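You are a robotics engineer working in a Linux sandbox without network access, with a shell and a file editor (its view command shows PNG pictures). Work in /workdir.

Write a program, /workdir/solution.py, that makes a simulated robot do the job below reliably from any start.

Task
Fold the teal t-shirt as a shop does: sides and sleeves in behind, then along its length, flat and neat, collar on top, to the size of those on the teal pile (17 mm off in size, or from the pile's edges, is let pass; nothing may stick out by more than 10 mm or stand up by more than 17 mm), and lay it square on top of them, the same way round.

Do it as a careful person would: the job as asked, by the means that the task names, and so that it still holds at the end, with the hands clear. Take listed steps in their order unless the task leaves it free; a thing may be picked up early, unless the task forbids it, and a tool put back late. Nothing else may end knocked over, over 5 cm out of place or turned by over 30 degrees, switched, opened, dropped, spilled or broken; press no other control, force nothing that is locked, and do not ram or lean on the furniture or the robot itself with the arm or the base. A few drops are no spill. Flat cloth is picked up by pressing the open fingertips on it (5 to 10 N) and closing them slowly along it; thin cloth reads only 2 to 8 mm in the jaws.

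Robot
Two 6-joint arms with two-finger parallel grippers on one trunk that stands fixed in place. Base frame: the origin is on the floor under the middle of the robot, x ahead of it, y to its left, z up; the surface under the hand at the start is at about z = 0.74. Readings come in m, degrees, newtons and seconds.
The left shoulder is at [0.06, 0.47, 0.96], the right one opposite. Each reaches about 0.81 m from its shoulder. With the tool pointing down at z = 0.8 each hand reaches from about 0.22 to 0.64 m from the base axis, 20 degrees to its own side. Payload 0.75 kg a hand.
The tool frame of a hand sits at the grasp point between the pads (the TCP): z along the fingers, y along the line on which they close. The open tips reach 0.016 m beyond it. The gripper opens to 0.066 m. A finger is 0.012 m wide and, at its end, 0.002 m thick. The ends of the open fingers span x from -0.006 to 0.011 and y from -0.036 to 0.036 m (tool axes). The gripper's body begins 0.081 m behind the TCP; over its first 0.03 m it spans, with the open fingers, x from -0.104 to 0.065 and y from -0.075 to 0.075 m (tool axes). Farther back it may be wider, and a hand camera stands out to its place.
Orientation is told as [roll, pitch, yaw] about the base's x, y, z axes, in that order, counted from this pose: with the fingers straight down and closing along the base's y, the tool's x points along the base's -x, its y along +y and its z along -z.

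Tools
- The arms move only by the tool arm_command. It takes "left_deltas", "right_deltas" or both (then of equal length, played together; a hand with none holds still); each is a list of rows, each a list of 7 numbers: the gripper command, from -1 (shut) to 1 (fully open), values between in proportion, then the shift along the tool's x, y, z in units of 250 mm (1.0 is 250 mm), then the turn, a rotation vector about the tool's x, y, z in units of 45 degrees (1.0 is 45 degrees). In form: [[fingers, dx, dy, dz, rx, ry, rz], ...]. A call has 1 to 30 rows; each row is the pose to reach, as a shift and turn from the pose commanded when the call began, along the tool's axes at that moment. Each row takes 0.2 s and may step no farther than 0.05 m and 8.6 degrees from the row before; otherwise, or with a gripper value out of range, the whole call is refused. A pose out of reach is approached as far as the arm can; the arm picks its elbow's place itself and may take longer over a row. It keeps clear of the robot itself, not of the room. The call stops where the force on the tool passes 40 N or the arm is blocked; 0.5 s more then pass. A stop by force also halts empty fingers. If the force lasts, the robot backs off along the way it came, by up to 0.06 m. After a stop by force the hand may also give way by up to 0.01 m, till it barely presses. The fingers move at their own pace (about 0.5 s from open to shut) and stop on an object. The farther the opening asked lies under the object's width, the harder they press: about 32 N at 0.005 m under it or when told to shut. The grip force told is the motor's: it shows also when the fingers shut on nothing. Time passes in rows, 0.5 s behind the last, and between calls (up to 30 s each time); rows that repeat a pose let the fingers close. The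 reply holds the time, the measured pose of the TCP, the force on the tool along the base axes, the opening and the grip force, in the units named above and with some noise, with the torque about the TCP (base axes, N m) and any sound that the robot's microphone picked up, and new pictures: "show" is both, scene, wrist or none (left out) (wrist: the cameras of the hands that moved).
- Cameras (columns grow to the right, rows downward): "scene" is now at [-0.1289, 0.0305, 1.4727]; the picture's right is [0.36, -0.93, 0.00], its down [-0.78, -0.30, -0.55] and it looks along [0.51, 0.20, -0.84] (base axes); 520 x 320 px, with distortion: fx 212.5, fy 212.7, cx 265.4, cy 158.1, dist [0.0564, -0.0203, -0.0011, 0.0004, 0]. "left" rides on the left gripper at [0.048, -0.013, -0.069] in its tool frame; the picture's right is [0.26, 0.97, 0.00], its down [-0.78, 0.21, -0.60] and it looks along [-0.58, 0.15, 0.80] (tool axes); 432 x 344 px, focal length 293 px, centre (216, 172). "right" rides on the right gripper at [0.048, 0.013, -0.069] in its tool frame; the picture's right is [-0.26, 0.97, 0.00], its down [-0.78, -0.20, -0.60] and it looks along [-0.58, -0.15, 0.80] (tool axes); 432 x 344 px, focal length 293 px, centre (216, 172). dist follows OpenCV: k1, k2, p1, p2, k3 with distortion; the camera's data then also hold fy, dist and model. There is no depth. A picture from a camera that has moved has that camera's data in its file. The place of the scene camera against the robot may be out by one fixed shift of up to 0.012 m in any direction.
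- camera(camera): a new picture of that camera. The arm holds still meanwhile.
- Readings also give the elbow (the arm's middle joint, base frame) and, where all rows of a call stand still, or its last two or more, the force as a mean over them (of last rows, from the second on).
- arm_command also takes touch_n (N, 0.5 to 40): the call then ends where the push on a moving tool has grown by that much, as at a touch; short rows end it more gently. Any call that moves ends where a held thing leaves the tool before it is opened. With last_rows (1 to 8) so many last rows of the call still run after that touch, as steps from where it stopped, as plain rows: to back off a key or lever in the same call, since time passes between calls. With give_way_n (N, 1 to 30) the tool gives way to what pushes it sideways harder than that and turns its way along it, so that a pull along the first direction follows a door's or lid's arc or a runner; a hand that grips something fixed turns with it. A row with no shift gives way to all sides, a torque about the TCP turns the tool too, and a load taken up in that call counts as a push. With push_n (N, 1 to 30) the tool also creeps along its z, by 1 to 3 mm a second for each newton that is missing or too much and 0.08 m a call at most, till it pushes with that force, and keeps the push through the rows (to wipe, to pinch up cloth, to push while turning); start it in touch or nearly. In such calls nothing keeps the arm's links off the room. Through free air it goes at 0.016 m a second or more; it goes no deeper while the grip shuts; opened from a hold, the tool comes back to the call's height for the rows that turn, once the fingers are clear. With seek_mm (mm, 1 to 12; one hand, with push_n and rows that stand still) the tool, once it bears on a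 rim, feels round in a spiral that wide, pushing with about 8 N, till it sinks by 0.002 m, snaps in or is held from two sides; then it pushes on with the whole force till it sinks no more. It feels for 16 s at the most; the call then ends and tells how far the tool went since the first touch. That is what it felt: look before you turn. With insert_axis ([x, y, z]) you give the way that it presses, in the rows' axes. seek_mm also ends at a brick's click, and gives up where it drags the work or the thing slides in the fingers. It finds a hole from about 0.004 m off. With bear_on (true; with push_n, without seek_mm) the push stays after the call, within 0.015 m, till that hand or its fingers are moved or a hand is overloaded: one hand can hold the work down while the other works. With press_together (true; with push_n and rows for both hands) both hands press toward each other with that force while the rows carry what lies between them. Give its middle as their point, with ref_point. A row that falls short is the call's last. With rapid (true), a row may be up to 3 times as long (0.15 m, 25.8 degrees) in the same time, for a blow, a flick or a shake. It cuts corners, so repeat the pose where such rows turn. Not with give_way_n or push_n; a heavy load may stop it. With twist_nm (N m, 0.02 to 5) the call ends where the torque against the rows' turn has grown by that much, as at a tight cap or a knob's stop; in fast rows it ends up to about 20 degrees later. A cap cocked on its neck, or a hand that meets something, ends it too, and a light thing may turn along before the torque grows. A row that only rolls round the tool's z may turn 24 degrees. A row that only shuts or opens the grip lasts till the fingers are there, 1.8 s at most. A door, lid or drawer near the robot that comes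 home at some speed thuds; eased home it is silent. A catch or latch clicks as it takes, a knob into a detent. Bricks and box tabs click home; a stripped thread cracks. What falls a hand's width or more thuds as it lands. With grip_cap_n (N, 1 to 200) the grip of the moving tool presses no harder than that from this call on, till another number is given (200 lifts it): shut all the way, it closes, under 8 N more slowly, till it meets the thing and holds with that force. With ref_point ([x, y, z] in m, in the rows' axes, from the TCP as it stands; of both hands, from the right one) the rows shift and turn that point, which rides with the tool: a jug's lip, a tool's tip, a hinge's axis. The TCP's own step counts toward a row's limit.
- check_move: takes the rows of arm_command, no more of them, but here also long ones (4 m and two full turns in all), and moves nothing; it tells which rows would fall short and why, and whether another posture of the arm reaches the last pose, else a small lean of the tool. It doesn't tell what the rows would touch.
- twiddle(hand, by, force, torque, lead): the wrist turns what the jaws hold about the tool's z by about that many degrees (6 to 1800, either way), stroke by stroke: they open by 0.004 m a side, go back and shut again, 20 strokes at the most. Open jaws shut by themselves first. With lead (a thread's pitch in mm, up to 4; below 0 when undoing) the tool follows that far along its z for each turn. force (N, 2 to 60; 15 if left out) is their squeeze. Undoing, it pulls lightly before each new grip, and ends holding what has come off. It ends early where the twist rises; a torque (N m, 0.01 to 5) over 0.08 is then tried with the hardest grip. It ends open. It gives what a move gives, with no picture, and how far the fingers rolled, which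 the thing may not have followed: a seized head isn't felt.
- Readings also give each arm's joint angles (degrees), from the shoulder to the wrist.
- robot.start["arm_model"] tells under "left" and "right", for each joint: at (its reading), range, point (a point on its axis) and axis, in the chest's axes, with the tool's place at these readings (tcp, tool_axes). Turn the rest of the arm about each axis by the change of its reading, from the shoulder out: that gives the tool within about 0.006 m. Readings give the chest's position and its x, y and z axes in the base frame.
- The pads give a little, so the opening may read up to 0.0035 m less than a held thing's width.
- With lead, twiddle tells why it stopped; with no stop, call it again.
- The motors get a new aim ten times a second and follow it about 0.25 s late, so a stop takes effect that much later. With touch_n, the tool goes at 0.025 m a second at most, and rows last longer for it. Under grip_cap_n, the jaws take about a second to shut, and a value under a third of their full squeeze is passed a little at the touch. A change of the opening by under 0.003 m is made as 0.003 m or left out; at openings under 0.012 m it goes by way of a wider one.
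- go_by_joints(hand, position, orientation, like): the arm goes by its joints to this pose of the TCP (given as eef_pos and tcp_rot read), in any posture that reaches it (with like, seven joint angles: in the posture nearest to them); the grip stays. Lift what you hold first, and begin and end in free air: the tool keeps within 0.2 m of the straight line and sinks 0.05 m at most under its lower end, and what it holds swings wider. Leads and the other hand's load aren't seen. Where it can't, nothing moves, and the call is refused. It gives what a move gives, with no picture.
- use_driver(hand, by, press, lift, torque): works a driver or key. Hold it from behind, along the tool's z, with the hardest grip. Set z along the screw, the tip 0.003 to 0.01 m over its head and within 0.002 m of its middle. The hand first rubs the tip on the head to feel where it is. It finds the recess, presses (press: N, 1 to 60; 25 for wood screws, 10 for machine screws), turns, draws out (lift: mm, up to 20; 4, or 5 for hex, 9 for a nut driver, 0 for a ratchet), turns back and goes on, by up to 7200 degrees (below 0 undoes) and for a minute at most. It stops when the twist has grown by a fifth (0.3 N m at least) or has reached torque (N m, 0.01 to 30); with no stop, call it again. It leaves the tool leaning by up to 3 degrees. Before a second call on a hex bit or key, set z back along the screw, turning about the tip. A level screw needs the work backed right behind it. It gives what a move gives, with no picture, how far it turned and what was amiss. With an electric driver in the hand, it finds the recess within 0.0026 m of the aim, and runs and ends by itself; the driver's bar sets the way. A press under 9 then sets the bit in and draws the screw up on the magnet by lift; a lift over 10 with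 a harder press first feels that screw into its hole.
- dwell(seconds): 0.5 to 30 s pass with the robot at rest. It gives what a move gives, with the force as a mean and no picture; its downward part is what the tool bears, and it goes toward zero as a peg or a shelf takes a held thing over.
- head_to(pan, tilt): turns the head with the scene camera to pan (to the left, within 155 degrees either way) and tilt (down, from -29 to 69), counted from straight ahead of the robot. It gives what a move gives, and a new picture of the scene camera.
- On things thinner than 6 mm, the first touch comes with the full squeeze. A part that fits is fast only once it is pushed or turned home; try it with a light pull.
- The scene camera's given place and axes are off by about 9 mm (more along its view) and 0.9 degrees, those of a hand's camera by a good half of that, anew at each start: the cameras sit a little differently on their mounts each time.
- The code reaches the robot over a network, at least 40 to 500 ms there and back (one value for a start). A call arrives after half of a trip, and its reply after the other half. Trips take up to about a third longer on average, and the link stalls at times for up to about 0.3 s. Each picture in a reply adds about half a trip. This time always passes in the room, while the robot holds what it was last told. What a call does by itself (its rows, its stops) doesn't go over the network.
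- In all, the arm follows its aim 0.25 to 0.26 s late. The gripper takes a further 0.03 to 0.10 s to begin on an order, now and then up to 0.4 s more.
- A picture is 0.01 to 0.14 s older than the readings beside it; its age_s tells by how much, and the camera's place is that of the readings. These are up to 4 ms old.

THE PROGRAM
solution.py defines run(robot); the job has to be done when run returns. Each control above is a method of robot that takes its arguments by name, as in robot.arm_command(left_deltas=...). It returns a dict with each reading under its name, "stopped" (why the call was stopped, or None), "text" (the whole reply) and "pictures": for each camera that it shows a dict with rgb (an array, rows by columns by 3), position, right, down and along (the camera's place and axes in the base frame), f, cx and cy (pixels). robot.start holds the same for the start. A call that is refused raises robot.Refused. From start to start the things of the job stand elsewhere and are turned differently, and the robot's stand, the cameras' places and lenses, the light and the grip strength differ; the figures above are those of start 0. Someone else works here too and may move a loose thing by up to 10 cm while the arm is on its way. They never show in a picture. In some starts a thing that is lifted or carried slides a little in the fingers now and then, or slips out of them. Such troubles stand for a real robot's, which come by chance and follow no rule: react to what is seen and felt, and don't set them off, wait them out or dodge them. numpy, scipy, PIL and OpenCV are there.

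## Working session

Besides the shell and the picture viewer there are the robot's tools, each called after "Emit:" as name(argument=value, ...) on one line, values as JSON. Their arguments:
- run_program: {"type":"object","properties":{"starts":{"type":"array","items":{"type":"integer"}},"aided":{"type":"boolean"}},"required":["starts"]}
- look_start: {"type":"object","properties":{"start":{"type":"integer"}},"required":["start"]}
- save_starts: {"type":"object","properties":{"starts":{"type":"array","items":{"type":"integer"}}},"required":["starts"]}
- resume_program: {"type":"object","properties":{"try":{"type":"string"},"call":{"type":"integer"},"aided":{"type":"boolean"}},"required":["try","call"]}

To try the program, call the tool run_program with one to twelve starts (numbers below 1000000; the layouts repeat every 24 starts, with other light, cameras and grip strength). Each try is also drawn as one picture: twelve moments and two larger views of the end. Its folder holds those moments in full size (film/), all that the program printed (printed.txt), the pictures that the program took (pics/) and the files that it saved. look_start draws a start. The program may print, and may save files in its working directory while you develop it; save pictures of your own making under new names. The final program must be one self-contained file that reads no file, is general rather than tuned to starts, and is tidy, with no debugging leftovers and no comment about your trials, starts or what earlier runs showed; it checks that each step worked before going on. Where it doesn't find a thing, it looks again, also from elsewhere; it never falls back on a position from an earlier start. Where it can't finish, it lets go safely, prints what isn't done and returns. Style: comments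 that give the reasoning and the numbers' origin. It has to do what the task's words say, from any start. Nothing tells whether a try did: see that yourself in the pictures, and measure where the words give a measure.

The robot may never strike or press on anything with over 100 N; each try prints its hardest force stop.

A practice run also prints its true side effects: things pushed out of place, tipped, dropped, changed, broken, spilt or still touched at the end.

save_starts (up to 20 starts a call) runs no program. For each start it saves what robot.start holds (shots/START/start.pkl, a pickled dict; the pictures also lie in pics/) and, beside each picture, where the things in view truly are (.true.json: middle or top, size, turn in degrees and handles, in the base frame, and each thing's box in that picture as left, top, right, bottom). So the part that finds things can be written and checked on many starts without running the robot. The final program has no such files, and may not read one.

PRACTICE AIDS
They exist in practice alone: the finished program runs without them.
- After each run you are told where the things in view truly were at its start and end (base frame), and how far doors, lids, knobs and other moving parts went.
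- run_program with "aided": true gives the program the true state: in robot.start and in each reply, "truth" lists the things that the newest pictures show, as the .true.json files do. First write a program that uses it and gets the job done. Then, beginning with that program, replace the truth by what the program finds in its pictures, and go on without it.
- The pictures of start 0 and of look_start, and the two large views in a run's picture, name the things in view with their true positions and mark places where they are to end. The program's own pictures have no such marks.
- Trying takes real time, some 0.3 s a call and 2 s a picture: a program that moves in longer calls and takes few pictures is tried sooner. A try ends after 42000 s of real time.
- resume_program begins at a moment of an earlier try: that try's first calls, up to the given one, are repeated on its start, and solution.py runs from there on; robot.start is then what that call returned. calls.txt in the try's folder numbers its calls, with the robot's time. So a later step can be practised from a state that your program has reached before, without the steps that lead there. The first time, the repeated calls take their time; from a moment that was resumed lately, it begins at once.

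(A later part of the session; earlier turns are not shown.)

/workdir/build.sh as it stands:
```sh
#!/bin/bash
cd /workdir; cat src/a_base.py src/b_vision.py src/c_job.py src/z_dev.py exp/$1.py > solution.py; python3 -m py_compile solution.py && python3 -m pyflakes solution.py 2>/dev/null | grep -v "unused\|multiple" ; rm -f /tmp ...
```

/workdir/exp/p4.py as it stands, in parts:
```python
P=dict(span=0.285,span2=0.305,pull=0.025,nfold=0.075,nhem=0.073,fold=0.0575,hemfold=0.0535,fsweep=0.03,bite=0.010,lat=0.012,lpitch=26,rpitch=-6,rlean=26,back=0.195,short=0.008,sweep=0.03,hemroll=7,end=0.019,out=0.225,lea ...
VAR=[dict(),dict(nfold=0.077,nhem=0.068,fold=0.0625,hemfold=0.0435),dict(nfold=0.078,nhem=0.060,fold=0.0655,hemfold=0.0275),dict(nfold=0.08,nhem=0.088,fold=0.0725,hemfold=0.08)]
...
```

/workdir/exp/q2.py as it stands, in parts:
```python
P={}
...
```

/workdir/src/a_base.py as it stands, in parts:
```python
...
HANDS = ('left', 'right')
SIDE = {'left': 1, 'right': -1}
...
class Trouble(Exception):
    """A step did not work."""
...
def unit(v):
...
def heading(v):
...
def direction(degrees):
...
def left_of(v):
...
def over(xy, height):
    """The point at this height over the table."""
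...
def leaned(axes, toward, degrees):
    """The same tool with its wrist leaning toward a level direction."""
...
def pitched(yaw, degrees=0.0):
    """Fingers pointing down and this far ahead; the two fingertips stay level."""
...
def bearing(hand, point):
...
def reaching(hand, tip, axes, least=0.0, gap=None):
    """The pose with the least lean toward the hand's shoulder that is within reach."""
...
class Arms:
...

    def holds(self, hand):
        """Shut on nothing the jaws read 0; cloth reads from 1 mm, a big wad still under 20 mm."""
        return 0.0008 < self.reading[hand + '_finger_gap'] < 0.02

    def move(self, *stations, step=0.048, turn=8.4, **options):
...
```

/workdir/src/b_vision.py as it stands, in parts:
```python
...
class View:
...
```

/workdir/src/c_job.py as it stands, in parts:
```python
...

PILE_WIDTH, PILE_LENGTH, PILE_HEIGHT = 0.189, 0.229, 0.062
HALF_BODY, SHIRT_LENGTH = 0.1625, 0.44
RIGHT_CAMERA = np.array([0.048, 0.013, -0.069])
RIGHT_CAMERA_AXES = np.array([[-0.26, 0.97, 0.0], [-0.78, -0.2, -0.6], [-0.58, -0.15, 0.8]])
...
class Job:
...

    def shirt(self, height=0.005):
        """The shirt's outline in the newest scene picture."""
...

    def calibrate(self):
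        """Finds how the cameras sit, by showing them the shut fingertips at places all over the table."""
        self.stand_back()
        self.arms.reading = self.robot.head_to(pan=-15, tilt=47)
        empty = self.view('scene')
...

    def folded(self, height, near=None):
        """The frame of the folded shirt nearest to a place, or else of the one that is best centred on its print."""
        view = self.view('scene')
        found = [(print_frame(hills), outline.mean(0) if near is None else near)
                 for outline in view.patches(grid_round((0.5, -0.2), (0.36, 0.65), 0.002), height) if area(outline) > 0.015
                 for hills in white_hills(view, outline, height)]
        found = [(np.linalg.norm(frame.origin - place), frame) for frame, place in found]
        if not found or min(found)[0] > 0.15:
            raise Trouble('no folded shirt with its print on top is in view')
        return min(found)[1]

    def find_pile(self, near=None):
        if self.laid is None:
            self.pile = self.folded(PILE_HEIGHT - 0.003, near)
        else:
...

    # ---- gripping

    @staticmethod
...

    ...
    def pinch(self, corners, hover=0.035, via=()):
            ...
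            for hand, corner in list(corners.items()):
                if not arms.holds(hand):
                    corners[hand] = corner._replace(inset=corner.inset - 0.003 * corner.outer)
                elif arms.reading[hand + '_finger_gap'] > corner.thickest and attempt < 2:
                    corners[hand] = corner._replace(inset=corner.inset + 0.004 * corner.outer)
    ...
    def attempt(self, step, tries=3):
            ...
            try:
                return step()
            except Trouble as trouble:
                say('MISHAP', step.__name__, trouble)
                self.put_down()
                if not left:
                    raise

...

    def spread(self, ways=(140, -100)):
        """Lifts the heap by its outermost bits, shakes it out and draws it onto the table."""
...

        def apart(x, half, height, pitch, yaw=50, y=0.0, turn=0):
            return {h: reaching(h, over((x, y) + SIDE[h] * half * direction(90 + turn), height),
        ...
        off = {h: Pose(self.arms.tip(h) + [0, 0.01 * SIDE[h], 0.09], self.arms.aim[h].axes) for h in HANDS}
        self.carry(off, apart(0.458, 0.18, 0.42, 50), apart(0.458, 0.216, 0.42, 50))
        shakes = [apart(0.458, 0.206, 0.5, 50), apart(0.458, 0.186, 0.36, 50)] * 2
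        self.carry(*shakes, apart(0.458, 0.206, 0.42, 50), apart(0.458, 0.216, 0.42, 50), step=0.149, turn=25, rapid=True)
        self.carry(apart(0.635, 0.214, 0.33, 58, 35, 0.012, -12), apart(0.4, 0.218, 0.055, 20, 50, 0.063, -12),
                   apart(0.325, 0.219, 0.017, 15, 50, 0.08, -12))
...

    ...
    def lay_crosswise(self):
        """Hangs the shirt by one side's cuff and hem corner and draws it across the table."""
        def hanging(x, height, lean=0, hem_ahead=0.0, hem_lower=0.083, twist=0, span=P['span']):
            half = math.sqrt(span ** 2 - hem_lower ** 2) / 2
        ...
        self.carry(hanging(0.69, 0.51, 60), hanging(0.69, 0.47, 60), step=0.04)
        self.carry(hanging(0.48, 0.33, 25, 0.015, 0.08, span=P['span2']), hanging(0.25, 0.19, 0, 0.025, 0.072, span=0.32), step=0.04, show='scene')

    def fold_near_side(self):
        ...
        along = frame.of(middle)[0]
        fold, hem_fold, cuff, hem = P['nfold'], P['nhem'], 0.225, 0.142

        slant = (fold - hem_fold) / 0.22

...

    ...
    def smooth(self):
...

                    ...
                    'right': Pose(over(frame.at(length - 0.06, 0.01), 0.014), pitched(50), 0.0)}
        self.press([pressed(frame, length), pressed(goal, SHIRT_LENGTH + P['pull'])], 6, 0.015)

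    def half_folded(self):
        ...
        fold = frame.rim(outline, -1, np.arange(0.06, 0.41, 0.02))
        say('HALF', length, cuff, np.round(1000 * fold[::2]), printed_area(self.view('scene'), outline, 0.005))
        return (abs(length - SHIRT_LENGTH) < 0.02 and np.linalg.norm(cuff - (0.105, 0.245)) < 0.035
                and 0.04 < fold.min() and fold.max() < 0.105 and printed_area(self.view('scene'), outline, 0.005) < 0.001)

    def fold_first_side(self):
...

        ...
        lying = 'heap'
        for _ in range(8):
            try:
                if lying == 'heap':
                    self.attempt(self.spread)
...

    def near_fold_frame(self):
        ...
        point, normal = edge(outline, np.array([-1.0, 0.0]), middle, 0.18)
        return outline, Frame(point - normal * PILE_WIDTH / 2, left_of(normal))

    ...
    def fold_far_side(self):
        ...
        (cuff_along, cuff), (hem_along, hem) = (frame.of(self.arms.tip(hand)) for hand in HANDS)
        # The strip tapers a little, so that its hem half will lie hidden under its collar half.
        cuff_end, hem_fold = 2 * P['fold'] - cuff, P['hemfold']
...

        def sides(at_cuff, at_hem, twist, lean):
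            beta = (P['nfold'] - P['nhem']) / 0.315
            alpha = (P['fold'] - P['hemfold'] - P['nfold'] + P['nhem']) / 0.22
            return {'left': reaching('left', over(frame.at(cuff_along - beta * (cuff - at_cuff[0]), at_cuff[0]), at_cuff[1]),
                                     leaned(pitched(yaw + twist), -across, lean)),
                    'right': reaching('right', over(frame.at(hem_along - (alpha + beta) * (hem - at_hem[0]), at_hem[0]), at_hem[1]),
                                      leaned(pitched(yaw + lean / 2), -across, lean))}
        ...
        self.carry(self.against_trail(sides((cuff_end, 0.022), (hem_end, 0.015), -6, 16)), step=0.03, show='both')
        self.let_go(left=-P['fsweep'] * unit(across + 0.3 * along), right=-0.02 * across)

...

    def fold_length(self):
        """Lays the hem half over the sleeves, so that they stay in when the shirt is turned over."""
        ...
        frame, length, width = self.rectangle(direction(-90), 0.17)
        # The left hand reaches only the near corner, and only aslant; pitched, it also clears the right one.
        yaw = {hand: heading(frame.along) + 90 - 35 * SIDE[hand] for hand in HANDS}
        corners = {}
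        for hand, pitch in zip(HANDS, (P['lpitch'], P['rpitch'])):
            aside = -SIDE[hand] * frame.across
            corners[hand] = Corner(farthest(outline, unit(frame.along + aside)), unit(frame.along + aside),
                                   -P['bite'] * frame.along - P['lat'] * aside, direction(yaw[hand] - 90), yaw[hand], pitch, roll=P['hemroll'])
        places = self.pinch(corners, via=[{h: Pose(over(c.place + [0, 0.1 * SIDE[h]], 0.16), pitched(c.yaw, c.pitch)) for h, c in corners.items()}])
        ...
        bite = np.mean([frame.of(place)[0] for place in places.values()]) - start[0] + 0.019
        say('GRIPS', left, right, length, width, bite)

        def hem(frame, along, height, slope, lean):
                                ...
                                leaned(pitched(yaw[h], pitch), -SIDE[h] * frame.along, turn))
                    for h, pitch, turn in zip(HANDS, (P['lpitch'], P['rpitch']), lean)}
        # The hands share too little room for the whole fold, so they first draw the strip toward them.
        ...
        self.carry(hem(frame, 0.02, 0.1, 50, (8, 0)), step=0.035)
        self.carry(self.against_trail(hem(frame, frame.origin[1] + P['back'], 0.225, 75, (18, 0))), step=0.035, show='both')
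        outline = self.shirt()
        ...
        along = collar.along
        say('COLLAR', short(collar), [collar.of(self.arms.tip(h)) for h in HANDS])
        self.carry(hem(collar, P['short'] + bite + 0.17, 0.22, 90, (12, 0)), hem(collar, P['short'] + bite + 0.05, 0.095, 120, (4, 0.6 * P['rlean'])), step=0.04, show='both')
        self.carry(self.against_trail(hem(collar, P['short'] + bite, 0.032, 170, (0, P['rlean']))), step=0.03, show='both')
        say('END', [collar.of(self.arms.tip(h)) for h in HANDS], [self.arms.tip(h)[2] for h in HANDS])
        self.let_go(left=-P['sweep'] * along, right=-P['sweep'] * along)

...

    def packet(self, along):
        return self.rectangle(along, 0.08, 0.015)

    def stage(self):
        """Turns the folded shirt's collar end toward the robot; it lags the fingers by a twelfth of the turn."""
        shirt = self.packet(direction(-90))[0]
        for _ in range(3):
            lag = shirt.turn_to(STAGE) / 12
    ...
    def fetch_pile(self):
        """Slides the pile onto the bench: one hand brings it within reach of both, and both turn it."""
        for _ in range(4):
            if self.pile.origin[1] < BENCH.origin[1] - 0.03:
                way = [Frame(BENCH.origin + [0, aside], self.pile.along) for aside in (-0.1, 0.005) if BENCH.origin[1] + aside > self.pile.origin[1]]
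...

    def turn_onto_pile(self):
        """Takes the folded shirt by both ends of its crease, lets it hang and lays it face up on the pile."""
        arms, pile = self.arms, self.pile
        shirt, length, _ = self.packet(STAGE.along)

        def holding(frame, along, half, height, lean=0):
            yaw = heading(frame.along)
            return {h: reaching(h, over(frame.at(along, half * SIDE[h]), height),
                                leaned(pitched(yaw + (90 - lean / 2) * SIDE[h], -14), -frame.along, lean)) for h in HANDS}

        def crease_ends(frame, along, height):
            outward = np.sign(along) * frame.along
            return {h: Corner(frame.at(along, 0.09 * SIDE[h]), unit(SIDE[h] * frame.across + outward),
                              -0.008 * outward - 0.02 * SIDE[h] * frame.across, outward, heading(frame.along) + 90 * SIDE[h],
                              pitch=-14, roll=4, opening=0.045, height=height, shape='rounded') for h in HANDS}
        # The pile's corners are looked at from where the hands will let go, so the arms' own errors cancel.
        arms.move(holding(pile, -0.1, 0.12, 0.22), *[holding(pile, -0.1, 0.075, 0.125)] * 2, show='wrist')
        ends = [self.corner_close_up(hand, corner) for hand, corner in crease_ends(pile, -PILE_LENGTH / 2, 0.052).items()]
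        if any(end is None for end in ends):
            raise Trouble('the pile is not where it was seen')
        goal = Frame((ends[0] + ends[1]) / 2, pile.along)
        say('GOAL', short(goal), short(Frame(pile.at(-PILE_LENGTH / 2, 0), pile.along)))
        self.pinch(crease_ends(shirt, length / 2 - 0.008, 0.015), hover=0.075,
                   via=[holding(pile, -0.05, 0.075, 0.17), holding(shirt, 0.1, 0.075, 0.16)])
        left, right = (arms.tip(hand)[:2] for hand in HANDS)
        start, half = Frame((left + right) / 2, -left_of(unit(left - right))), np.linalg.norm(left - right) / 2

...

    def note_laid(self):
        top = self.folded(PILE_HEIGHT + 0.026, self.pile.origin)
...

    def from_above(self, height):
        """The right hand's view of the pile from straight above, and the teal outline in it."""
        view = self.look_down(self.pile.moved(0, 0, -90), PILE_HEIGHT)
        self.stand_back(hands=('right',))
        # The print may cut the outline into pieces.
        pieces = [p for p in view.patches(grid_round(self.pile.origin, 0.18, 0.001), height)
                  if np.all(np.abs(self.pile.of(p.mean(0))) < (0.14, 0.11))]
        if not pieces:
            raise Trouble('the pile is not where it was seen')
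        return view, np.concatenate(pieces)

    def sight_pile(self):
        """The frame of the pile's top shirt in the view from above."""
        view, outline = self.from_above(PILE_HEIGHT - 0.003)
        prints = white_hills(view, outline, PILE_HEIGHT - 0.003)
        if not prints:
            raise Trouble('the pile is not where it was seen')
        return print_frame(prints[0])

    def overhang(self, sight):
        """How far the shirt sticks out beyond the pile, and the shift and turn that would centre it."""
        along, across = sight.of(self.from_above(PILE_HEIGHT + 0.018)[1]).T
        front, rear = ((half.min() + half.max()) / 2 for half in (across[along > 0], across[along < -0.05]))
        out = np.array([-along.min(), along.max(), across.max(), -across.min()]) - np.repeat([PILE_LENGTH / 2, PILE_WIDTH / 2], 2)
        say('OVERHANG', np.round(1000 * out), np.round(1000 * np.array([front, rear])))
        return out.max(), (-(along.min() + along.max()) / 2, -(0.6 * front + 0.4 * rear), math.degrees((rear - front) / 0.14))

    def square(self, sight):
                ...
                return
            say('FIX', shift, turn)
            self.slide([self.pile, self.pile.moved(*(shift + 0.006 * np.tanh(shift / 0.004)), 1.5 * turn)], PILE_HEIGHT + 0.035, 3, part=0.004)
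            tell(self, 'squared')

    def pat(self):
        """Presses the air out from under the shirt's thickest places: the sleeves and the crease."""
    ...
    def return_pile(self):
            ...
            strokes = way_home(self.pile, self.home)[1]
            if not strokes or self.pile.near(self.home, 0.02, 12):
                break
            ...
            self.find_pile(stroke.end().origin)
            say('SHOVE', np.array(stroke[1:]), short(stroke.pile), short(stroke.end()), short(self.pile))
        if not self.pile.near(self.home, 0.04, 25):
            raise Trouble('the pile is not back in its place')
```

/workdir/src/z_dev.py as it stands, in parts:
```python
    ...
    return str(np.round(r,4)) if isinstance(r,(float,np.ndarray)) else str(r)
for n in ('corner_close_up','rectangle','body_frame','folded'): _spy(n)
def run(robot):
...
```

```bash
cd /workdir && cat > /tmp/g.py <<'E'
exec(open('/workdir/tools/core.py').read())
for s,L in logs('069',[158,171]):
    for x in things(L[-1][1]): print(x)
E
python3 /tmp/g.py; grep -h "^TELL \(laid\|patted\|end\)" runs/069_*/log.txt | cut -c1-200; ls runs/069_start158 runs/069_start158/film
```

```text
{'name': 'teal t-shirt', 'centre': [0.452, -0.478, 0.816], 'corners': [[0.332, -0.483, 0.819], [0.496, -0.612, 0.805], [0.572, -0.457, 0.814], [0.432, -0.355, 0.813]], 'top_z': 0.847, 'own_corners': [[0.55, -0.497, 0.807], [0.477, -0.539, 0.82], [0.527, -0.461, 0.831], [0.44, -0.541, 0.818]], 'lies_open': 0.26, 'neck': [0.55, -0.542, 0.804]}
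{'name': 'folded teal t-shirt', 'centre': [0.466, -0.489, 0.792], 'size': [0.189, 0.229, 0.021], 'yaw': -126.0, 'tilt': 0, 'foot_top_z': [0.782, 0.802]}
{'name': 'folded teal t-shirt', 'centre': [0.461, -0.493, 0.771], 'size': [0.189, 0.229, 0.021], 'yaw': -125.0, 'tilt': 0, 'foot_top_z': [0.758, 0.783]}
{'name': 'folded teal t-shirt', 'centre': [0.446, -0.472, 0.75], 'size': [0.189, 0.229, 0.021], 'yaw': -124.0, 'tilt': 0, 'foot_top_z': [0.738, 0.762]}
{'name': 'teal t-shirt', 'centre': [0.413, -0.531, 0.818], 'corners': [[0.311, -0.465, 0.825], [0.334, -0.623, 0.818], [0.536, -0.583, 0.805], [0.498, -0.45, 0.815]], 'top_z': 0.845, 'own_corners': [[0.509, -0.501, 0.811], [0.506, -0.562, 0.804], [0.449, -0.458, 0.832], [0.451, -0.575, 0.831]], 'lies_open': 0.23, 'neck': [0.522, -0.545, 0.821]}
{'name': 'folded teal t-shirt', 'centre': [0.432, -0.526, 0.792], 'size': [0.189, 0.229, 0.021], 'yaw': -85.0, 'tilt': 0, 'foot_top_z': [0.782, 0.802]}
{'name': 'folded teal t-shirt', 'centre': [0.44, -0.527, 0.771], 'size': [0.189, 0.229, 0.021], 'yaw': -83.0, 'tilt': 0, 'foot_top_z': [0.758, 0.783]}
{'name': 'folded teal t-shirt', 'centre': [0.444, -0.522, 0.75], 'size': [0.189, 0.229, 0.021], 'yaw': -84.0, 'tilt': 0, 'foot_top_z': [0.738, 0.762]}
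TELL laid [0.384, -0.198, 0.792] -95.0 [[-107, -93, 22], [92, -96, 13], [84, 76, 8], [-111, 61, 16]] 0.837
TELL patted [0.387, -0.187, 0.792] -92.0 [[-112, -95, 14], [92, -99, 17], [83, 75, 8], [-112, 58, 15]] 0.835
TELL end [0.48, -0.462, 0.792] -104.0 [[-113, -95, 13], [90, -101, 17], [81, 76, 8], [-110, 57, 13]] 0.834
TELL laid [0.378, -0.181, 0.792] -88.0 [[-110, 78, 23], [-112, -70, 23], [101, -72, 2], [86, 67, 8]] 0.845
TELL patted [0.378, -0.181, 0.792] -88.0 [[-114, 73, 17], [-103, -78, 12], [117, -59, 3], [89, 72, 2]] 0.837
TELL laid [0.375, -0.183, 0.792] -89.0 [[-116, 77, 14], [-103, -76, 7], [87, -81, 3], [66, 90, 14]] 0.852
TELL patted [0.375, -0.183, 0.792] -89.0 [[-107, 87, 12], [-112, -74, 17], [97, -82, 3], [62, 93, 4]] 0.848
TELL end [0.466, -0.489, 0.792] -126.0 [[-112, -74, 17], [97, -82, 3], [67, 88, 12], [-106, 88, 11]] 0.847
TELL laid [0.381, -0.189, 0.792] -90.0 [[-111, 69, 27], [-106, -73, 7], [99, -83, 5], [93, 92, 6]] 0.84
TELL patted [0.381, -0.189, 0.792] -90.0 [[-112, 70, 28], [-110, -75, 13], [102, -82, 6], [100, 87, 8]] 0.841
TELL laid [0.385, -0.184, 0.792] -89.0 [[-110, 77, 19], [-107, -84, 16], [92, -75, 10], [74, 93, 7]] 0.841
TELL patted [0.385, -0.184, 0.792] -89.0 [[-114, 76, 14], [-115, -84, 9], [86, -85, 6], [72, 95, 6]] 0.835
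TELL laid [0.369, -0.19, 0.792] -89.0 [[-118, -86, 32], [81, -111, -1], [77, 81, 8], [-104, 86, 15]] 0.838
TELL patted [0.369, -0.19, 0.792] -89.0 [[-114, -87, 16], [84, -109, -1], [77, 93, 6], [-107, 85, 13]] 0.838
TELL end [0.411, -0.526, 0.792] -93.0 [[-113, -88, 17], [84, -109, 0], [77, 93, 6], [-107, 85, 13]] 0.838
TELL laid [0.369, -0.19, 0.792] -88.0 [[-107, 69, 18], [-111, -73, 25], [101, -84, 10], [70, 91, 10]] 0.841
TELL patted [0.369, -0.19, 0.792] -88.0 [[-109, 68, 12], [-113, -78, 11], [108, -75, 7], [93, 69, 7]] 0.839
TELL end [0.422, -0.396, 0.792] -73.0 [[-107, 69, 12], [-113, -78, 11], [108, -76, 7], [94, 68, 7]] 0.839
TELL laid [0.377, -0.197, 0.792] -93.0 [[-99, -80, 27], [96, -97, 1], [96, 64, 14], [-112, 59, 14]] 0.842
TELL patted [0.377, -0.197, 0.792] -93.0 [[-114, -64, 12], [103, -92, -1], [97, 69, 13], [-113, 61, 15]] 0.839
TELL end [0.43, -0.382, 0.792] -103.0 [[-114, -63, 12], [103, -93, -2], [94, 73, 6], [-112, 62, 15]] 0.838
TELL laid [0.378, -0.181, 0.792] -86.0 [[-115, 75, 25], [-105, -74, 19], [91, -59, 12], [71, 107, 13]] 0.842
TELL patted [0.378, -0.181, 0.792] -86.0 [[-111, 75, 21], [-111, -74, 9], [93, -72, 7], [78, 96, 13]] 0.841
TELL end [0.36, -0.59, 0.792] -115.0 [[-112, -74, 9], [93, -71, 7], [76, 96, 11], [-111, 75, 20]] 0.84
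TELL laid [0.374, -0.199, 0.792] -84.0 [[-113, 73, 25], [-103, -86, 24], [100, -65, 2], [78, 70, 28]] 0.849
TELL patted [0.374, -0.199, 0.792] -84.0 [[-115, 72, 24], [-106, -87, 16], [99, -66, 3], [74, 70, 13]] 0.845
TELL end [0.432, -0.526, 0.792] -85.0 [[-115, 71, 23], [-106, -88, 16], [99, -66, 3], [72, 70, 13]] 0.845
runs/069_start158:
calls.txt
film
film.png
log.pkl
log.txt
pics
printed.txt
solution.py
state.pkl

runs/069_start158/film:
00_0s.png
01_11s.png
02_61s.png
03_95s.png
04_137s.png
05_170s.png
06_224s.png
07_269s.png
08_308s.png
09_334s.png
10_360s.png
11_375s.png
```

```bash
cd /workdir && python3 - <<'E'
s=open('src/a_base.py').read()
s=s.replace('''    def holds(self, hand):
        """Shut on nothing the jaws read 0; cloth reads from 1 mm, a big wad still under 20 mm."""
        return 0.0008 < self.reading[hand + '_finger_gap'] < 0.02
''','''    def gap(self, hand):
        return self.reading[hand + '_finger_gap']

    def holds(self, hand):
        """Shut on nothing the jaws read 0; a mere edge of cloth reads 0.5 mm, a big wad still under 20 mm."""
        return 0.0002 < self.gap(hand) < 0.02
''')
open('src/a_base.py','w').write(s)

s=open('src/c_job.py').read()
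def rep(a,b,n=1):
    global s
    assert s.count(a)>=1,a
    s=s.replace(a,b) if n==0 else s.replace(a,b,n)
def between(a,b,new):
    global s
    i=s.index(a); k=s.index(b,i); s=s[:i]+new+s[k:]

rep('''PILE_WIDTH, PILE_LENGTH, PILE_HEIGHT = 0.189, 0.229, 0.062
HALF_BODY, SHIRT_LENGTH = 0.1625, 0.44
''','''# The goods' sizes: a shirt of the pile, the pile of three, and the loose shirt when it lies flat.
PILE_WIDTH, PILE_LENGTH, PILE_HEIGHT = 0.189, 0.229, 0.062
HALF_BODY, SHIRT_LENGTH = 0.1625, 0.44
# The folds, each at the cuffs and at the hem. They are round, and relax by some 20 mm in all when the
# shirt is turned over. The strip tapers, so that its hem half will lie hidden under its collar half.
NEAR_FOLD = 0.085, 0.08         # from the shirt's middle
STRIP = 0.166, 0.1525           # from the near fold to the far one
HEM_SHORT = 0.016               # the hem ends this far short of the collar's tips
HEAD = -15, 47                  # pan and tilt that take in all that the arms reach
''')

between("    def shirt(self, height=0.005):","    def calibrate(self):",'''    def seek(self, what, find):
        """What find makes of the newest scene picture; failing that, of new ones from here and from other sides."""
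        found = find(self.view('scene'))
        for pan, tilt in (0, 0), (-25, 0), (25, 5), (-45, -10), (0, 15):
            if found is not None:
                break
            found = find(View(self.robot.head_to(pan=HEAD[0] + pan, tilt=HEAD[1] + tilt)['pictures']['scene'], self.correction['scene']))
            self.arms.reading = self.robot.head_to(pan=HEAD[0], tilt=HEAD[1])
        if found is None:
            raise Trouble(what + ' is not in view')
        return found

    def shirt(self, height=0.005):
        """The outline of the loose shirt: the largest teal patch beside the pile."""
        pile = np.array([over(corner, z) for corner in pile_corners(self.pile, 0.02) for z in (0, PILE_HEIGHT)])
        return self.seek('the shirt', lambda view: next(
            (patch for patch in view.patches(TABLE_GRID, height, pile) if area(patch) > 0.008), None))

''')
rep("self.robot.head_to(pan=-15, tilt=47)","self.robot.head_to(pan=HEAD[0], tilt=HEAD[1])")
between("    def folded(self, height, near=None):","    def find_pile(",'''    def folded(self, height, near=None):
        """The frame of the folded shirt nearest to a place, or else of the one that is best centred on its print."""
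        def find(view):
            # The print may cut an outline into pieces.
            pieces = [piece for piece in view.patches(TABLE_GRID, height) if area(piece) > 0.002]
            outlines = [np.concatenate([other for other in pieces if np.linalg.norm(other.mean(0) - piece.mean(0)) < 0.17])
                        for piece in pieces]
            found = [(print_frame(hills), outline.mean(0) if near is None else near)
                     for outline in outlines if area(outline) > 0.015 for hills in white_hills(view, outline, height)]
            misses = [np.linalg.norm(frame.origin - place) for frame, place in found]
            return found[np.argmin(misses)][0] if found and min(misses) < (0.05 if near is None else 0.3) else None
        return self.seek('a folded shirt with its print on top', find)

''')
rep('''    # ---- gripping
''','''    def track_pile(self):
        """Looks for the pile anew; where someone else has put it meanwhile is its new place."""
        left = self.pile
        self.find_pile(left.origin)
        if not self.pile.near(left, 0.015, 8):
            self.home = Frame(self.home.origin + self.pile.origin - left.origin,
                              direction(heading(self.home.along) + left.turn_to(self.pile)))

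    # ---- gripping
''')
rep("""                if not arms.holds(hand):
                    corners""","""                if not arms.holds(hand) or arms.gap(hand) < 0.0008:
                    corners""")
rep("arms.reading[hand + '_finger_gap'] > corner.thickest","arms.gap(hand) > corner.thickest")
rep("""            try:
                return step()
            except Trouble as trouble:
                say('MISHAP', step.__name__, trouble)
                self.put_down()""","""            try:
                self.track_pile()
                return step()
            except Trouble:
                self.put_down()""")
between("    def spread(self","        def apart(",'''    def spread(self):
        """Lifts the heap by its outermost bits, the sleeves, shakes it out and draws it onto the table."""
        heap = self.shirt(0.01)
        corners = {}
        # The right hand bites less deep, since a corner of the hem lies 40 mm inside that sleeve's end.
        for hand, way, inset, opening in ('left', 140, 0.018, 0.055), ('right', -100, 0.014, 0.046):
            place = farthest(heap, direction(way))
            inward = unit(heap.mean(0) - place)
            corners[hand] = Corner(place, direction(way), inset * inward, -inward, bearing(hand, place), pitch=14, opening=opening)
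        self.pinch(corners, hover=0.06)

''')
rep("""apart(0.458, 0.216, 0.42, 50))
        shakes""","""apart(0.458, 0.216, 0.42, 50))
        if self.arms.tip('left')[1] - self.arms.tip('right')[1] < 2 * 0.216 - 0.02:
            raise Trouble('the hands hold more than the sleeves')
        shakes""")
rep("span=P['span']","span=0.285"); rep("span=P['span2']","span=0.305"); rep("P['pull']","0.025")
rep("fold, hem_fold, cuff, hem = P['nfold'], P['nhem'], 0.225, 0.142\n\n","(fold, hem_fold), cuff, hem = NEAR_FOLD, 0.225, 0.142\n")
rep("""        say('HALF', length, cuff, np.round(1000 * fold[::2]), printed_area(self.view('scene'), outline, 0.005))
""","")
rep("and 0.04 < fold.min() and fold.max() < 0.105","and 0.03 < fold.min() and fold.max() < 0.11")
rep("for _ in range(8):\n            try:\n                if lying","for _ in range(5):\n            try:\n                if lying")
rep("""            except Trouble as trouble:
                say('MISHAP', trouble)
""","""            except Trouble:
""")
rep("return outline, Frame(point - normal * PILE_WIDTH / 2, left_of(normal))","return outline, Frame(point, left_of(normal))")
between("        # The strip tapers a little, so that","        def sides(at_cuff, at_hem, twist, lean):",'''        fold, hem_fold = STRIP
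        cuff_end, hem_end = 2 * fold - cuff, 2 * hem_fold - hem
        # Where a fold runs aslant of the shirt, what is folded over it also shifts along the shirt.
        near_slant = (NEAR_FOLD[0] - NEAR_FOLD[1]) / 0.315
        far_slant = (fold - hem_fold - NEAR_FOLD[0] + NEAR_FOLD[1]) / 0.22

''')
rep("""            beta = (P['nfold'] - P['nhem']) / 0.315
            alpha = (P['fold'] - P['hemfold'] - P['nfold'] + P['nhem']) / 0.22
""","")
rep("cuff_along - beta *","cuff_along - near_slant *"); rep("(alpha + beta)","(near_slant + far_slant)")
rep("-P['fsweep'] *","-0.03 *")
rep("""zip(HANDS, (P['lpitch'], P['rpitch'])):""","""zip(HANDS, pitches):""")
rep("zip(HANDS, (P['lpitch'], P['rpitch']), lean)","zip(HANDS, pitches, lean)")
rep("""35 * SIDE[hand] for hand in HANDS}
        corners = {}""","""35 * SIDE[hand] for hand in HANDS}
        pitches, corners = (26, -6), {}""")
rep("-P['bite'] * frame.along - P['lat'] * aside","-0.01 * frame.along - 0.012 * aside"); rep("P['hemroll']","7")
rep("""        say('GRIPS', left, right, length, width, bite)
""",""); rep("P['back']","0.195")
rep("""        say('COLLAR', short(collar), [collar.of(self.arms.tip(h)) for h in HANDS])
""",""); rep("P['short']","HEM_SHORT",0); rep("0.6 * P['rlean']","16"); rep("P['rlean']","26"); rep("P['sweep']","0.03",0)
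rep("""        say('END', [collar.of(self.arms.tip(h)) for h in HANDS], [self.arms.tip(h)[2] for h in HANDS])
""","")
between("    def turn_onto_pile(self):","    def note_laid(self):",'''    def turn_onto_pile(self):
        """Takes the folded shirt by both ends of its crease, lets it hang and lays it face up on the pile."""
        shirt, length, _ = self.packet(STAGE.along)

        def holding(frame, along, half, height, lean=0):
            yaw = heading(frame.along)
            return {h: reaching(h, over(frame.at(along, half * SIDE[h]), height),
                                leaned(pitched(yaw + (90 - lean / 2) * SIDE[h], -14), -frame.along, lean)) for h in HANDS}
        self.pinch({h: Corner(shirt.at(length / 2 - 0.008, 0.09 * SIDE[h]), unit(SIDE[h] * shirt.across + shirt.along),
                              -0.008 * shirt.along - 0.02 * SIDE[h] * shirt.across, shirt.along, heading(shirt.along) + 90 * SIDE[h],
                              pitch=-14, roll=4, opening=0.045, height=0.015, shape='rounded') for h in HANDS},
                   hover=0.075, via=[holding(shirt, 0.1, 0.1, 0.2)])
        left, right = (self.arms.tip(hand)[:2] for hand in HANDS)
        start, half = Frame((left + right) / 2, -left_of(unit(left - right))), np.linalg.norm(left - right) / 2
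        # The crease ends up this far behind the fingertips.
        goal = self.pile.moved(LAY[0] - PILE_LENGTH / 2, LAY[1])

        def at(along, height, lean=0):
            return holding(goal, along, half + 0.002, PILE_HEIGHT + height, lean)
        self.carry(holding(start, 0, half, 0.08), holding(start, 0.01, half + 0.002, 0.3), at(0.225, 0.255),
                   at(0.21, 0.21, 4), at(0.16, 0.15, 8), at(0.06, 0.08, 12), step=0.045, show='both')
        self.carry(self.against_trail(at(0, 0.024, 15)), step=0.025, show='both')
        self.let_go(left=-0.02 * goal.along, right=-0.02 * goal.along)

''')
rep("""        say('OVERHANG', np.round(1000 * out), np.round(1000 * np.array([front, rear])))
""",""); rep("""            say('FIX', shift, turn)
""",""); rep("""            tell(self, 'squared')
""",""); rep("""            say('SHOVE', np.array(stroke[1:]), short(stroke.pile), short(stroke.end()), short(self.pile))
""","")
rep("self.pile.near(self.home, 0.02, 12)","self.pile.near(self.home, 0.025, 15)")
rep("HEAD = -15","LAY = 0.027, 0.002\nHEAD = -15")
rep("RIGHT_CAMERA = ","TABLE_GRID = grid_round((0.56, -0.2), (0.36, 0.65), 0.002)\nRIGHT_CAMERA = ")
open('src/c_job.py','w').write(s)
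E
grep -n "P\[\|say(\|tell(" src/c_job.py; cat tools/dry5.py
```

```text
import sys; sys.path.insert(0,'tools')
src=open('tools/dry.py').read()
exec(src[:src.index('def go(')].replace("len(sys.argv)>2","False"))
exec(re.search(r'VAR=.*',open(f'exp/{sys.argv[1]}.py').read()).group(0)); P.update(VAR[int(sys.argv[2])])
nf,nh=P['nfold'],P['nhem']; w,wh=0.0945+P['fold'],0.0945+P['hemfold']
HALF=[(0,0.05),(0.03,0.16),(0.095,0.245),(0.17,0.2),(0.15,0.1625),(0.44,0.1625),(0.44,-nh),(0.02,-nf),(0,-0.05)]
STRIP=[(0,0.05),(0.02,w/2),(0.22,w/2),(0.43,wh/2),(0.43,-wh/2),(0.22,-w/2),(0.02,-w/2),(0,-0.05)]
PKG=[(0,0.05),(0.02,w/2+0.008),(0.225,w/2+0.008),(0.225,-w/2-0.008),(0.02,-w/2-0.008),(0,-0.05)]
M=Mock(); M.v=True
for home in (Frame(np.array([0.35,-0.5]),direction(20)),Frame(np.array([0.58,-0.6]),direction(-33)),Frame(np.array([0.475,-0.495]),direction(-30))):
    j=Job(M); j.pile=j.home=home; j.stand_back(); j.corner_close_up=lambda h,c:c.place
    out=[None]; pile=[home]; j.shirt=lambda *a:out[0]; j.folded=lambda *a:pile[0]
    out[0]=poly(Frame(np.array([0.4,0.17]),direction(-88)),HALF); j.smooth()
    out[0]=poly(Frame(np.array([0.365,0.35]),direction(-90)),HALF); j.fold_far_side()
    out[0]=poly(Frame(np.array([0.365,0.345]),direction(-90)),STRIP)
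    carry=j.carry
    def c2(*a,**k): carry(*a,**k); out[0]=poly(Frame(np.array([0.365,0.1]),direction(-90)),PKG)
    j.carry=c2; j.fold_length(); j.carry=carry
    def slide(way,h,*a,**k):
        if h<0.05: out[0]=poly(Frame(STAGE.at(-0.112,0),STAGE.along),PKG)
        else: pile[0]=way[-1] if len(a)>1 else BENCH
        return Job.slide(j,way,h,*a,**k)
    j.slide=slide; j.look_down(Frame(np.array([0.365,0.12]),direction(0)),0); j.stand_back(); j.stage(); j.look_down(STAGE,0.02); j.stand_back(); j.fetch_pile(); j.look_down(BENCH.moved(0,0,-90),0.062); j.stand_back(); j.turn_onto_pile(); j.pat(); Job.slide(j,[BENCH,BENCH.moved(0.01,-0.01,3)],0.097,3)
    def fp(near):
        fr=inspect.currentframe().f_back; j.pile=fr.f_locals["stroke"].end()
    j.find_pile=fp; j.return_pile()
    M.v=False
for t,w in M.worst.items(): print(f'{t:50s}',{k:round(float(v),3) for k,v in w.items()})
```

```bash
cd /workdir && python3 - <<'E'
s=open('src/c_job.py').read()
def rep(a,b,n=1):
    global s
    assert s.count(a)>=1,a
    s=s.replace(a,b) if n==0 else s.replace(a,b,n)
def between(a,b,new):
    global s
    i=s.index(a); k=s.index(b,i) if b else len(s); s=s[:i]+new+s[k:]
between("    def fold_length(self):","        # The left hand reaches only",'''    def strip(self):
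        """The frame and width of the shirt with both sides folded in."""
        frame, length, width = self.rectangle(direction(-90), 0.17)
        if abs(length - SHIRT_LENGTH) > 0.04 or np.ptp(frame.of(self.shirt())[:, 1]) > STRIP[0] + 0.045:
            raise Trouble('the sides do not lie folded in')
        return frame, width

    def fold_length(self):
        """Lays the hem half over the sleeves, so that they stay in when the shirt is turned over."""
        outline = self.shirt()
        frame, width = self.strip()
''')
rep('''    def packet(self, along):
        return self.rectangle(along, 0.08, 0.015)
''','''    def packet(self, along):
        """The frame (toward the crease) and the length of the folded shirt while it lies face down."""
        frame, length, width = self.rectangle(along, 0.08, 0.015)
        if abs(length - PILE_LENGTH) > 0.045 or abs(width - PILE_WIDTH) > 0.045:
            raise Trouble('the shirt does not lie folded')
        return frame, length
''')
rep("shirt, length, _ = self.packet(STAGE.along)","shirt, length = self.packet(STAGE.along)")
rep('''both turn it."""
        for _ in range(4):''','''both turn it."""
        self.track_pile()
        for _ in range(4):''')
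between("    def note_laid(self):","    def pat(self):",'''    def overhang(self):
        """How far cloth reaches beyond the pile's rear, front, left and right edge, seen from straight above."""
        view = self.look_down(self.pile.moved(0, 0, -90), PILE_HEIGHT)
        self.stand_back(hands=('right',))
        return view

''')
open('src/c_job.py','w').write(s)
E
sed -n '/def overhang/,$p' src/c_job.py
```

```text
    def overhang(self):
        """How far cloth reaches beyond the pile's rear, front, left and right edge, seen from straight above."""
        view = self.look_down(self.pile.moved(0, 0, -90), PILE_HEIGHT)
        self.stand_back(hands=('right',))
        return view

    def pat(self):
        """Presses the air out from under the shirt's thickest places: the sleeves and the crease."""
        def above(place, height):
            return {'right': reaching('right', over(self.pile.at(*place), PILE_HEIGHT + height), pitched(heading(self.pile.along)), gap=OPEN)}
        places = ((0.03, 0.04), (0.03, -0.04), (-0.02, 0), (-0.095, 0.04), (-0.095, -0.04))
        self.arms.move(above(places[0], 0.1))
        for place in places:
            self.arms.move(*(above(place, height) for height in (0.06, 0.008, 0.008, 0.07)), step=0.035)
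        self.stand_back(hands=('right',))

    def return_pile(self):
        """Pushes the pile back by its lowest shirt: pressing on top would slide the folded shirt off."""
        for _ in range(9):
            strokes = way_home(self.pile, self.home)[1]
            if not strokes or self.pile.near(self.home, 0.025, 15):
                break
            stroke = strokes[0]
            # The fingertips come down well clear of the pile and glide on the table.
            poses = [stroke.pusher(0, CLEAR), *map(stroke.pusher, np.linspace(0, stroke.length, 2 + int(stroke.length / 0.04)))]
            self.press([{'right': reaching('right', pose.tip, pose.axes, gap=OPEN)} for pose in poses], 2, 0.015, retrace=True)
            self.find_pile(stroke.end().origin)
        if not self.pile.near(self.home, 0.04, 25):
            raise Trouble('the pile is not back in its place')
```

```bash
cd /workdir && python3 - <<'E'
s=open('src/c_job.py').read()
def rep(a,b,n=1):
    global s
    assert s.count(a)>=1,a
    s=s.replace(a,b) if n==0 else s.replace(a,b,n)
def between(a,b,new):
    global s
    i=s.index(a); k=s.index(b,i) if b else len(s); s=s[:i]+new+s[k:]
between("    def overhang(self):","    def pat(self):",'''    def from_above(self, height):
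        """The right hand's view of the pile from straight above, and the teal outline in it."""
        view = self.look_down(self.pile.moved(0, 0, -90), PILE_HEIGHT)
        self.stand_back(hands=('right',))
        # The print may cut the outline into pieces.
        pieces = [p for p in view.patches(grid_round(self.pile.origin, 0.18, 0.001), height)
                  if np.all(np.abs(self.pile.of(p.mean(0))) < (0.14, 0.11))]
        if not pieces:
            raise Trouble('the pile is not where it was seen')
        return view, np.concatenate(pieces)

    def lay_on_pile(self):
        self.from_above(PILE_HEIGHT - 0.003)
        self.attempt(self.turn_onto_pile, 2)
        self.from_above(PILE_HEIGHT + 0.018)
        self.pat()
        self.from_above(PILE_HEIGHT + 0.018)
        top = self.folded(PILE_HEIGHT + 0.026, self.pile.origin)
        if not top.near(self.pile, 0.045, 15):
            raise Trouble('the shirt does not lie square on the pile')
        self.laid = Frame(top.of(self.pile.origin), direction(top.turn_to(self.pile)))

''')
s+='''
    def survey(self):
        self.calibrate()
        self.find_pile()
        self.home = self.pile
        self.make_room()


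def run(robot):
    job = Job(robot)
    steps = [('finding the pile and the shirt', job.survey),
             ('folding the first side in', job.fold_first_side),
             ('folding the second side in', lambda: job.attempt(job.fold_far_side, 2)),
             ('folding the shirt along its length', lambda: job.attempt(job.fold_length, 2)),
             ('turning the folded shirt', job.stage),
             ('fetching the pile', job.fetch_pile),
             ('laying the shirt on the pile', job.lay_on_pile),
             ('putting the pile back', job.return_pile)]
    for number, (name, step) in enumerate(steps):
        try:
            step()
        except (Trouble, robot.Refused) as trouble:
            print(f'Stopped, since {trouble}. Not done: {", ".join(name for name, _ in steps[number:])}.')
            job.put_down()
            return
    print('Done: the shirt lies folded on the pile.')
'''
open('src/c_job.py','w').write(s)

s=open('src/z_dev.py').read()
i=s.index("for n in ('corner_close_up'")
s=s[:i]+'''for n in ('corner_close_up','rectangle','body_frame','folded','half_folded'): _spy(n)
def _mishap(self,*a): Exception.__init__(self,*a); say('MISHAP',inspect.currentframe().f_back.f_code.co_name,*a)
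Trouble.__init__=_mishap
def _after(name,g):
    f=getattr(Job,name)
    def wrapped(self,*a,**k):
        r=f(self,*a,**k); g(self); return r
    setattr(Job,name,wrapped)
def _keep(j): pickle.dump((j.correction,tuple(j.pile)),open('state.pkl','wb')); pickle.dump(tuple(j.home),open('home.pkl','wb')); say('HOME',short(j.home)); slabs(j,'start')
_after('survey',_keep)
_after('fetch_pile',lambda j:slabs(j,'fetched'))
_after('turn_onto_pile',lambda j:tell(j,'laid'))
_after('pat',lambda j:tell(j,'patted'))
_after('return_pile',lambda j:(slabs(j,'home'),tell(j,'end')))
_way=way_home
def way_home(pile,home,most=4,margin=0.0,bound=np.inf):
    r=_way(pile,home,most,margin,bound)
    if not margin: say('PLAN',short(pile),round(r[0],3),[(s.side,round(s.length,3),round(s.bend*s.length),short(s.end())) for s in r[1]])
    return r
whole=run
def run(robot):
    t=Tap(robot)
    try: job(t)
    except Trouble as e: say('TROUBLE',e); print('TROUBLE',e)
    finally: t.save()
'''
open('src/z_dev.py','w').write(s)
E
cat > exp/p5.py <<'E'
def _peek(f,h):
    def g(j): j.look_down(f,h); j.stand_back()
    return g
_after('fold_far_side',_peek(Frame(np.array([0.37,0.12]),direction(0)),0.0))
_after('stage',_peek(STAGE,0.02))
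def job(robot):
    say('variant 0'); whole(robot)
E
./build.sh p5; sed -n 1,80p tools/dry.py
```

```text
# dry run of the later steps with made-up perception; flags joint limits and hand-hand clearance
import sys; sys.path.insert(0,'tools')
exec(open('tools/core.py').read())
import inspect,re,os
exec(re.match(r'P=.*',open(f'exp/{sys.argv[1]}.py').read()).group(0))
say=lambda *a:None; tell=say; short=str
if len(sys.argv)>2:
  for s,L in logs('043',[0]):
    for t,r,c in L[-3:]+L[5:7]:
        for h in HANDS: p=pose_of(r,h); print(np.round(posture(h,p.tip,p.axes),2),r[h+'_joint angles'])
def cloud(p):
    pts=[(x,y,z) for x in (-0.104,-0.05,0,0.065) for y in (-0.075,0,0.075) for z in (-0.081,-0.111) if not (abs(y)>0 and x<-0.06)]+[(0.065,0,-0.056)]+[(0,0,z) for z in (-0.15,-0.2)]
    return p.tip-TIP*p.axes[:,2]+np.array(pts)@p.axes.T
def inside(q,p):
    l=(q-(p.tip-TIP*p.axes[:,2]))@p.axes
    e=np.maximum(np.array([-0.05,-0.075,-0.2])-l,l-np.array([0.065,0.075,-0.081])); return (np.linalg.norm(np.maximum(e,0),axis=1)+np.minimum(e.max(1),0)).min()
class Mock:
    def __init__(s):
        s.start=dict(pickle.load(open('shots/0/start.pkl','rb'))); s.r=dict(s.start); s.worst={}
    def arm_command(s,show=None,**kw):
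        f=inspect.currentframe().f_back; rows=f.f_locals['rows']; first,last=f.f_locals['first'],f.f_locals['last']; names=[]
        while f.f_back: names.append(f.f_code.co_name); f=f.f_back
        tag='.'.join(n for n in names[::-1] if n not in('move','go'))
        w=s.worst.setdefault(tag,dict(slack=1,j7=0,bend=180,gap=1,near=1,low=1))
        now={h:pose_of(s.r,h) for h in HANDS}
        for i in range(first+1,last+1):
            for h in rows:
                p=rows[h][i]; now[h]=p; sp,d,b,t=posture(h,p.tip,p.axes)
                w['slack']=min(w['slack'],slack(h,p.tip,p.axes)); w['j7']=max(w['j7'],abs(t)); w['bend']=min(w['bend'],b)
                w['near']=min(w['near'],np.linalg.norm((p.tip-SHOULDER[h])[:2])); w['low']=min(w['low'],cloud(p)[:,2].min()-TABLE)
            g=min(inside(cloud(now['left']),now['right']),inside(cloud(now['right']),now['left'])); w['gap']=min(w['gap'],g)
            if os.environ.get('V') and re.search(os.environ['V'],tag) and s.v and i%2==0: print(tag[-14:],*[f"{h[0]} {np.round(now[h].tip,3)} z{np.round(now[h].axes[:2,2],2)} {np.round(posture(h,now[h].tip,now[h].axes)[2:])}" for h in HANDS],round(g,3))
        for h in rows:
            p=rows[h][last]; s.r[h+'_eef_pos']=p.tip-TIP*p.axes[:,2]; s.r[h+'_tcp_rot']=Rotation.from_matrix(p.axes@np.diag([-1.,1,-1])).as_euler('xyz',degrees=True)
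            s.r[h+'_finger_gap']=max(p.gap,0.003)
        s.r.update(stopped=None,text=''); return dict(s.r)
def poly(f,pts):
    pts=np.array([f.at(*p) for p in pts]); return np.concatenate([np.linspace(a,b,int(np.linalg.norm(a-b)/0.002)+1) for a,b in zip(pts,np.roll(pts,-1,0))])
def go(home,psi,dy=0):
    j=Job(M); j.pile=j.home=home; j.stand_back(); j.corner_close_up=lambda h,c:c.place
    f=Frame(np.array([0.335,0.13+dy]),direction(psi))
    out=[poly(f,[(0,0.05),(0.03,0.16),(0.095,0.245),(0.17,0.2),(0.15,0.1625),(0.44,0.1625),(0.44,-0.095),(0.02,-0.095),(0,-0.05)])]
    j.shirt=lambda *a:out[0]
    st={'pile':home,'pkg':None}
    def slide(way,height,*a,**k):
        st['pile' if height>0.05 else 'pkg']=way[-1]; return Job.slide(j,way,height,*a,**k)
    j.slide=slide
    def folded(height,near=None):
        if height<0.03: return Frame(st['pkg'].at(0.015,0),st['pkg'].along)
        fr=inspect.currentframe().f_back.f_back
        if 'end' in fr.f_locals and fr.f_code.co_name=='shove': st['pile']=fr.f_locals['end']
        return st['pile']
    j.folded=folded
    j.make_room(); j.fold_far_side()
    out[0]=poly(f,[(0,0.05),(0.02,0.09),(0.44,0.075),(0.44,-0.095),(0.02,-0.095),(0,-0.05)])
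    carry=j.carry
    def c2(*a,**k):
        carry(*a,**k); out[0]=poly(f,[(0.05,0.09),(0.24-P['back'],0.075),(0.24-P['back'],-0.095),(0.05,-0.095)])
    j.carry=c2; st['pkg']=j.fold_length(); j.carry=carry
    j.stage(st['pkg'].origin); j.fetch_pile(); j.tow_onto_pile()
    try: j.return_pile()
    except Trouble as e: print(e)
    return st
M=Mock()
H=[(0.45,-0.39,-4),(0.5,-0.49,-1),(0.357,-0.59,-27),(0.54,-0.53,12),(0.473,-0.405,33),(0.427,-0.647,-22),(0.325,-0.515,20),(0.545,-0.595,-29),(0.4,-0.423,-29),(0.579,-0.627,-22),(0.392,-0.64,13),(0.354,-0.384,8),(0.58,-0.38,-33),(0.32,-0.38,-33),(0.58,-0.65,33)]
for i,(x,y,h) in enumerate(H):
    M.v=i==int(os.environ.get('I',1)); st=go(Frame(np.array([x,y]),direction(h)),P['psi']+(-5,0,5)[i%3],(-0.01,0.005)[i%2]); print((x,y,h),np.round(1000*(st['pile'].origin-[x,y])),round(heading(st['pile'].along)-h),end=' | ')
print('\npkg')
for t,w in M.worst.items(): print(f'{t:50s}',{k:round(float(v),3) for k,v in w.items()})
```

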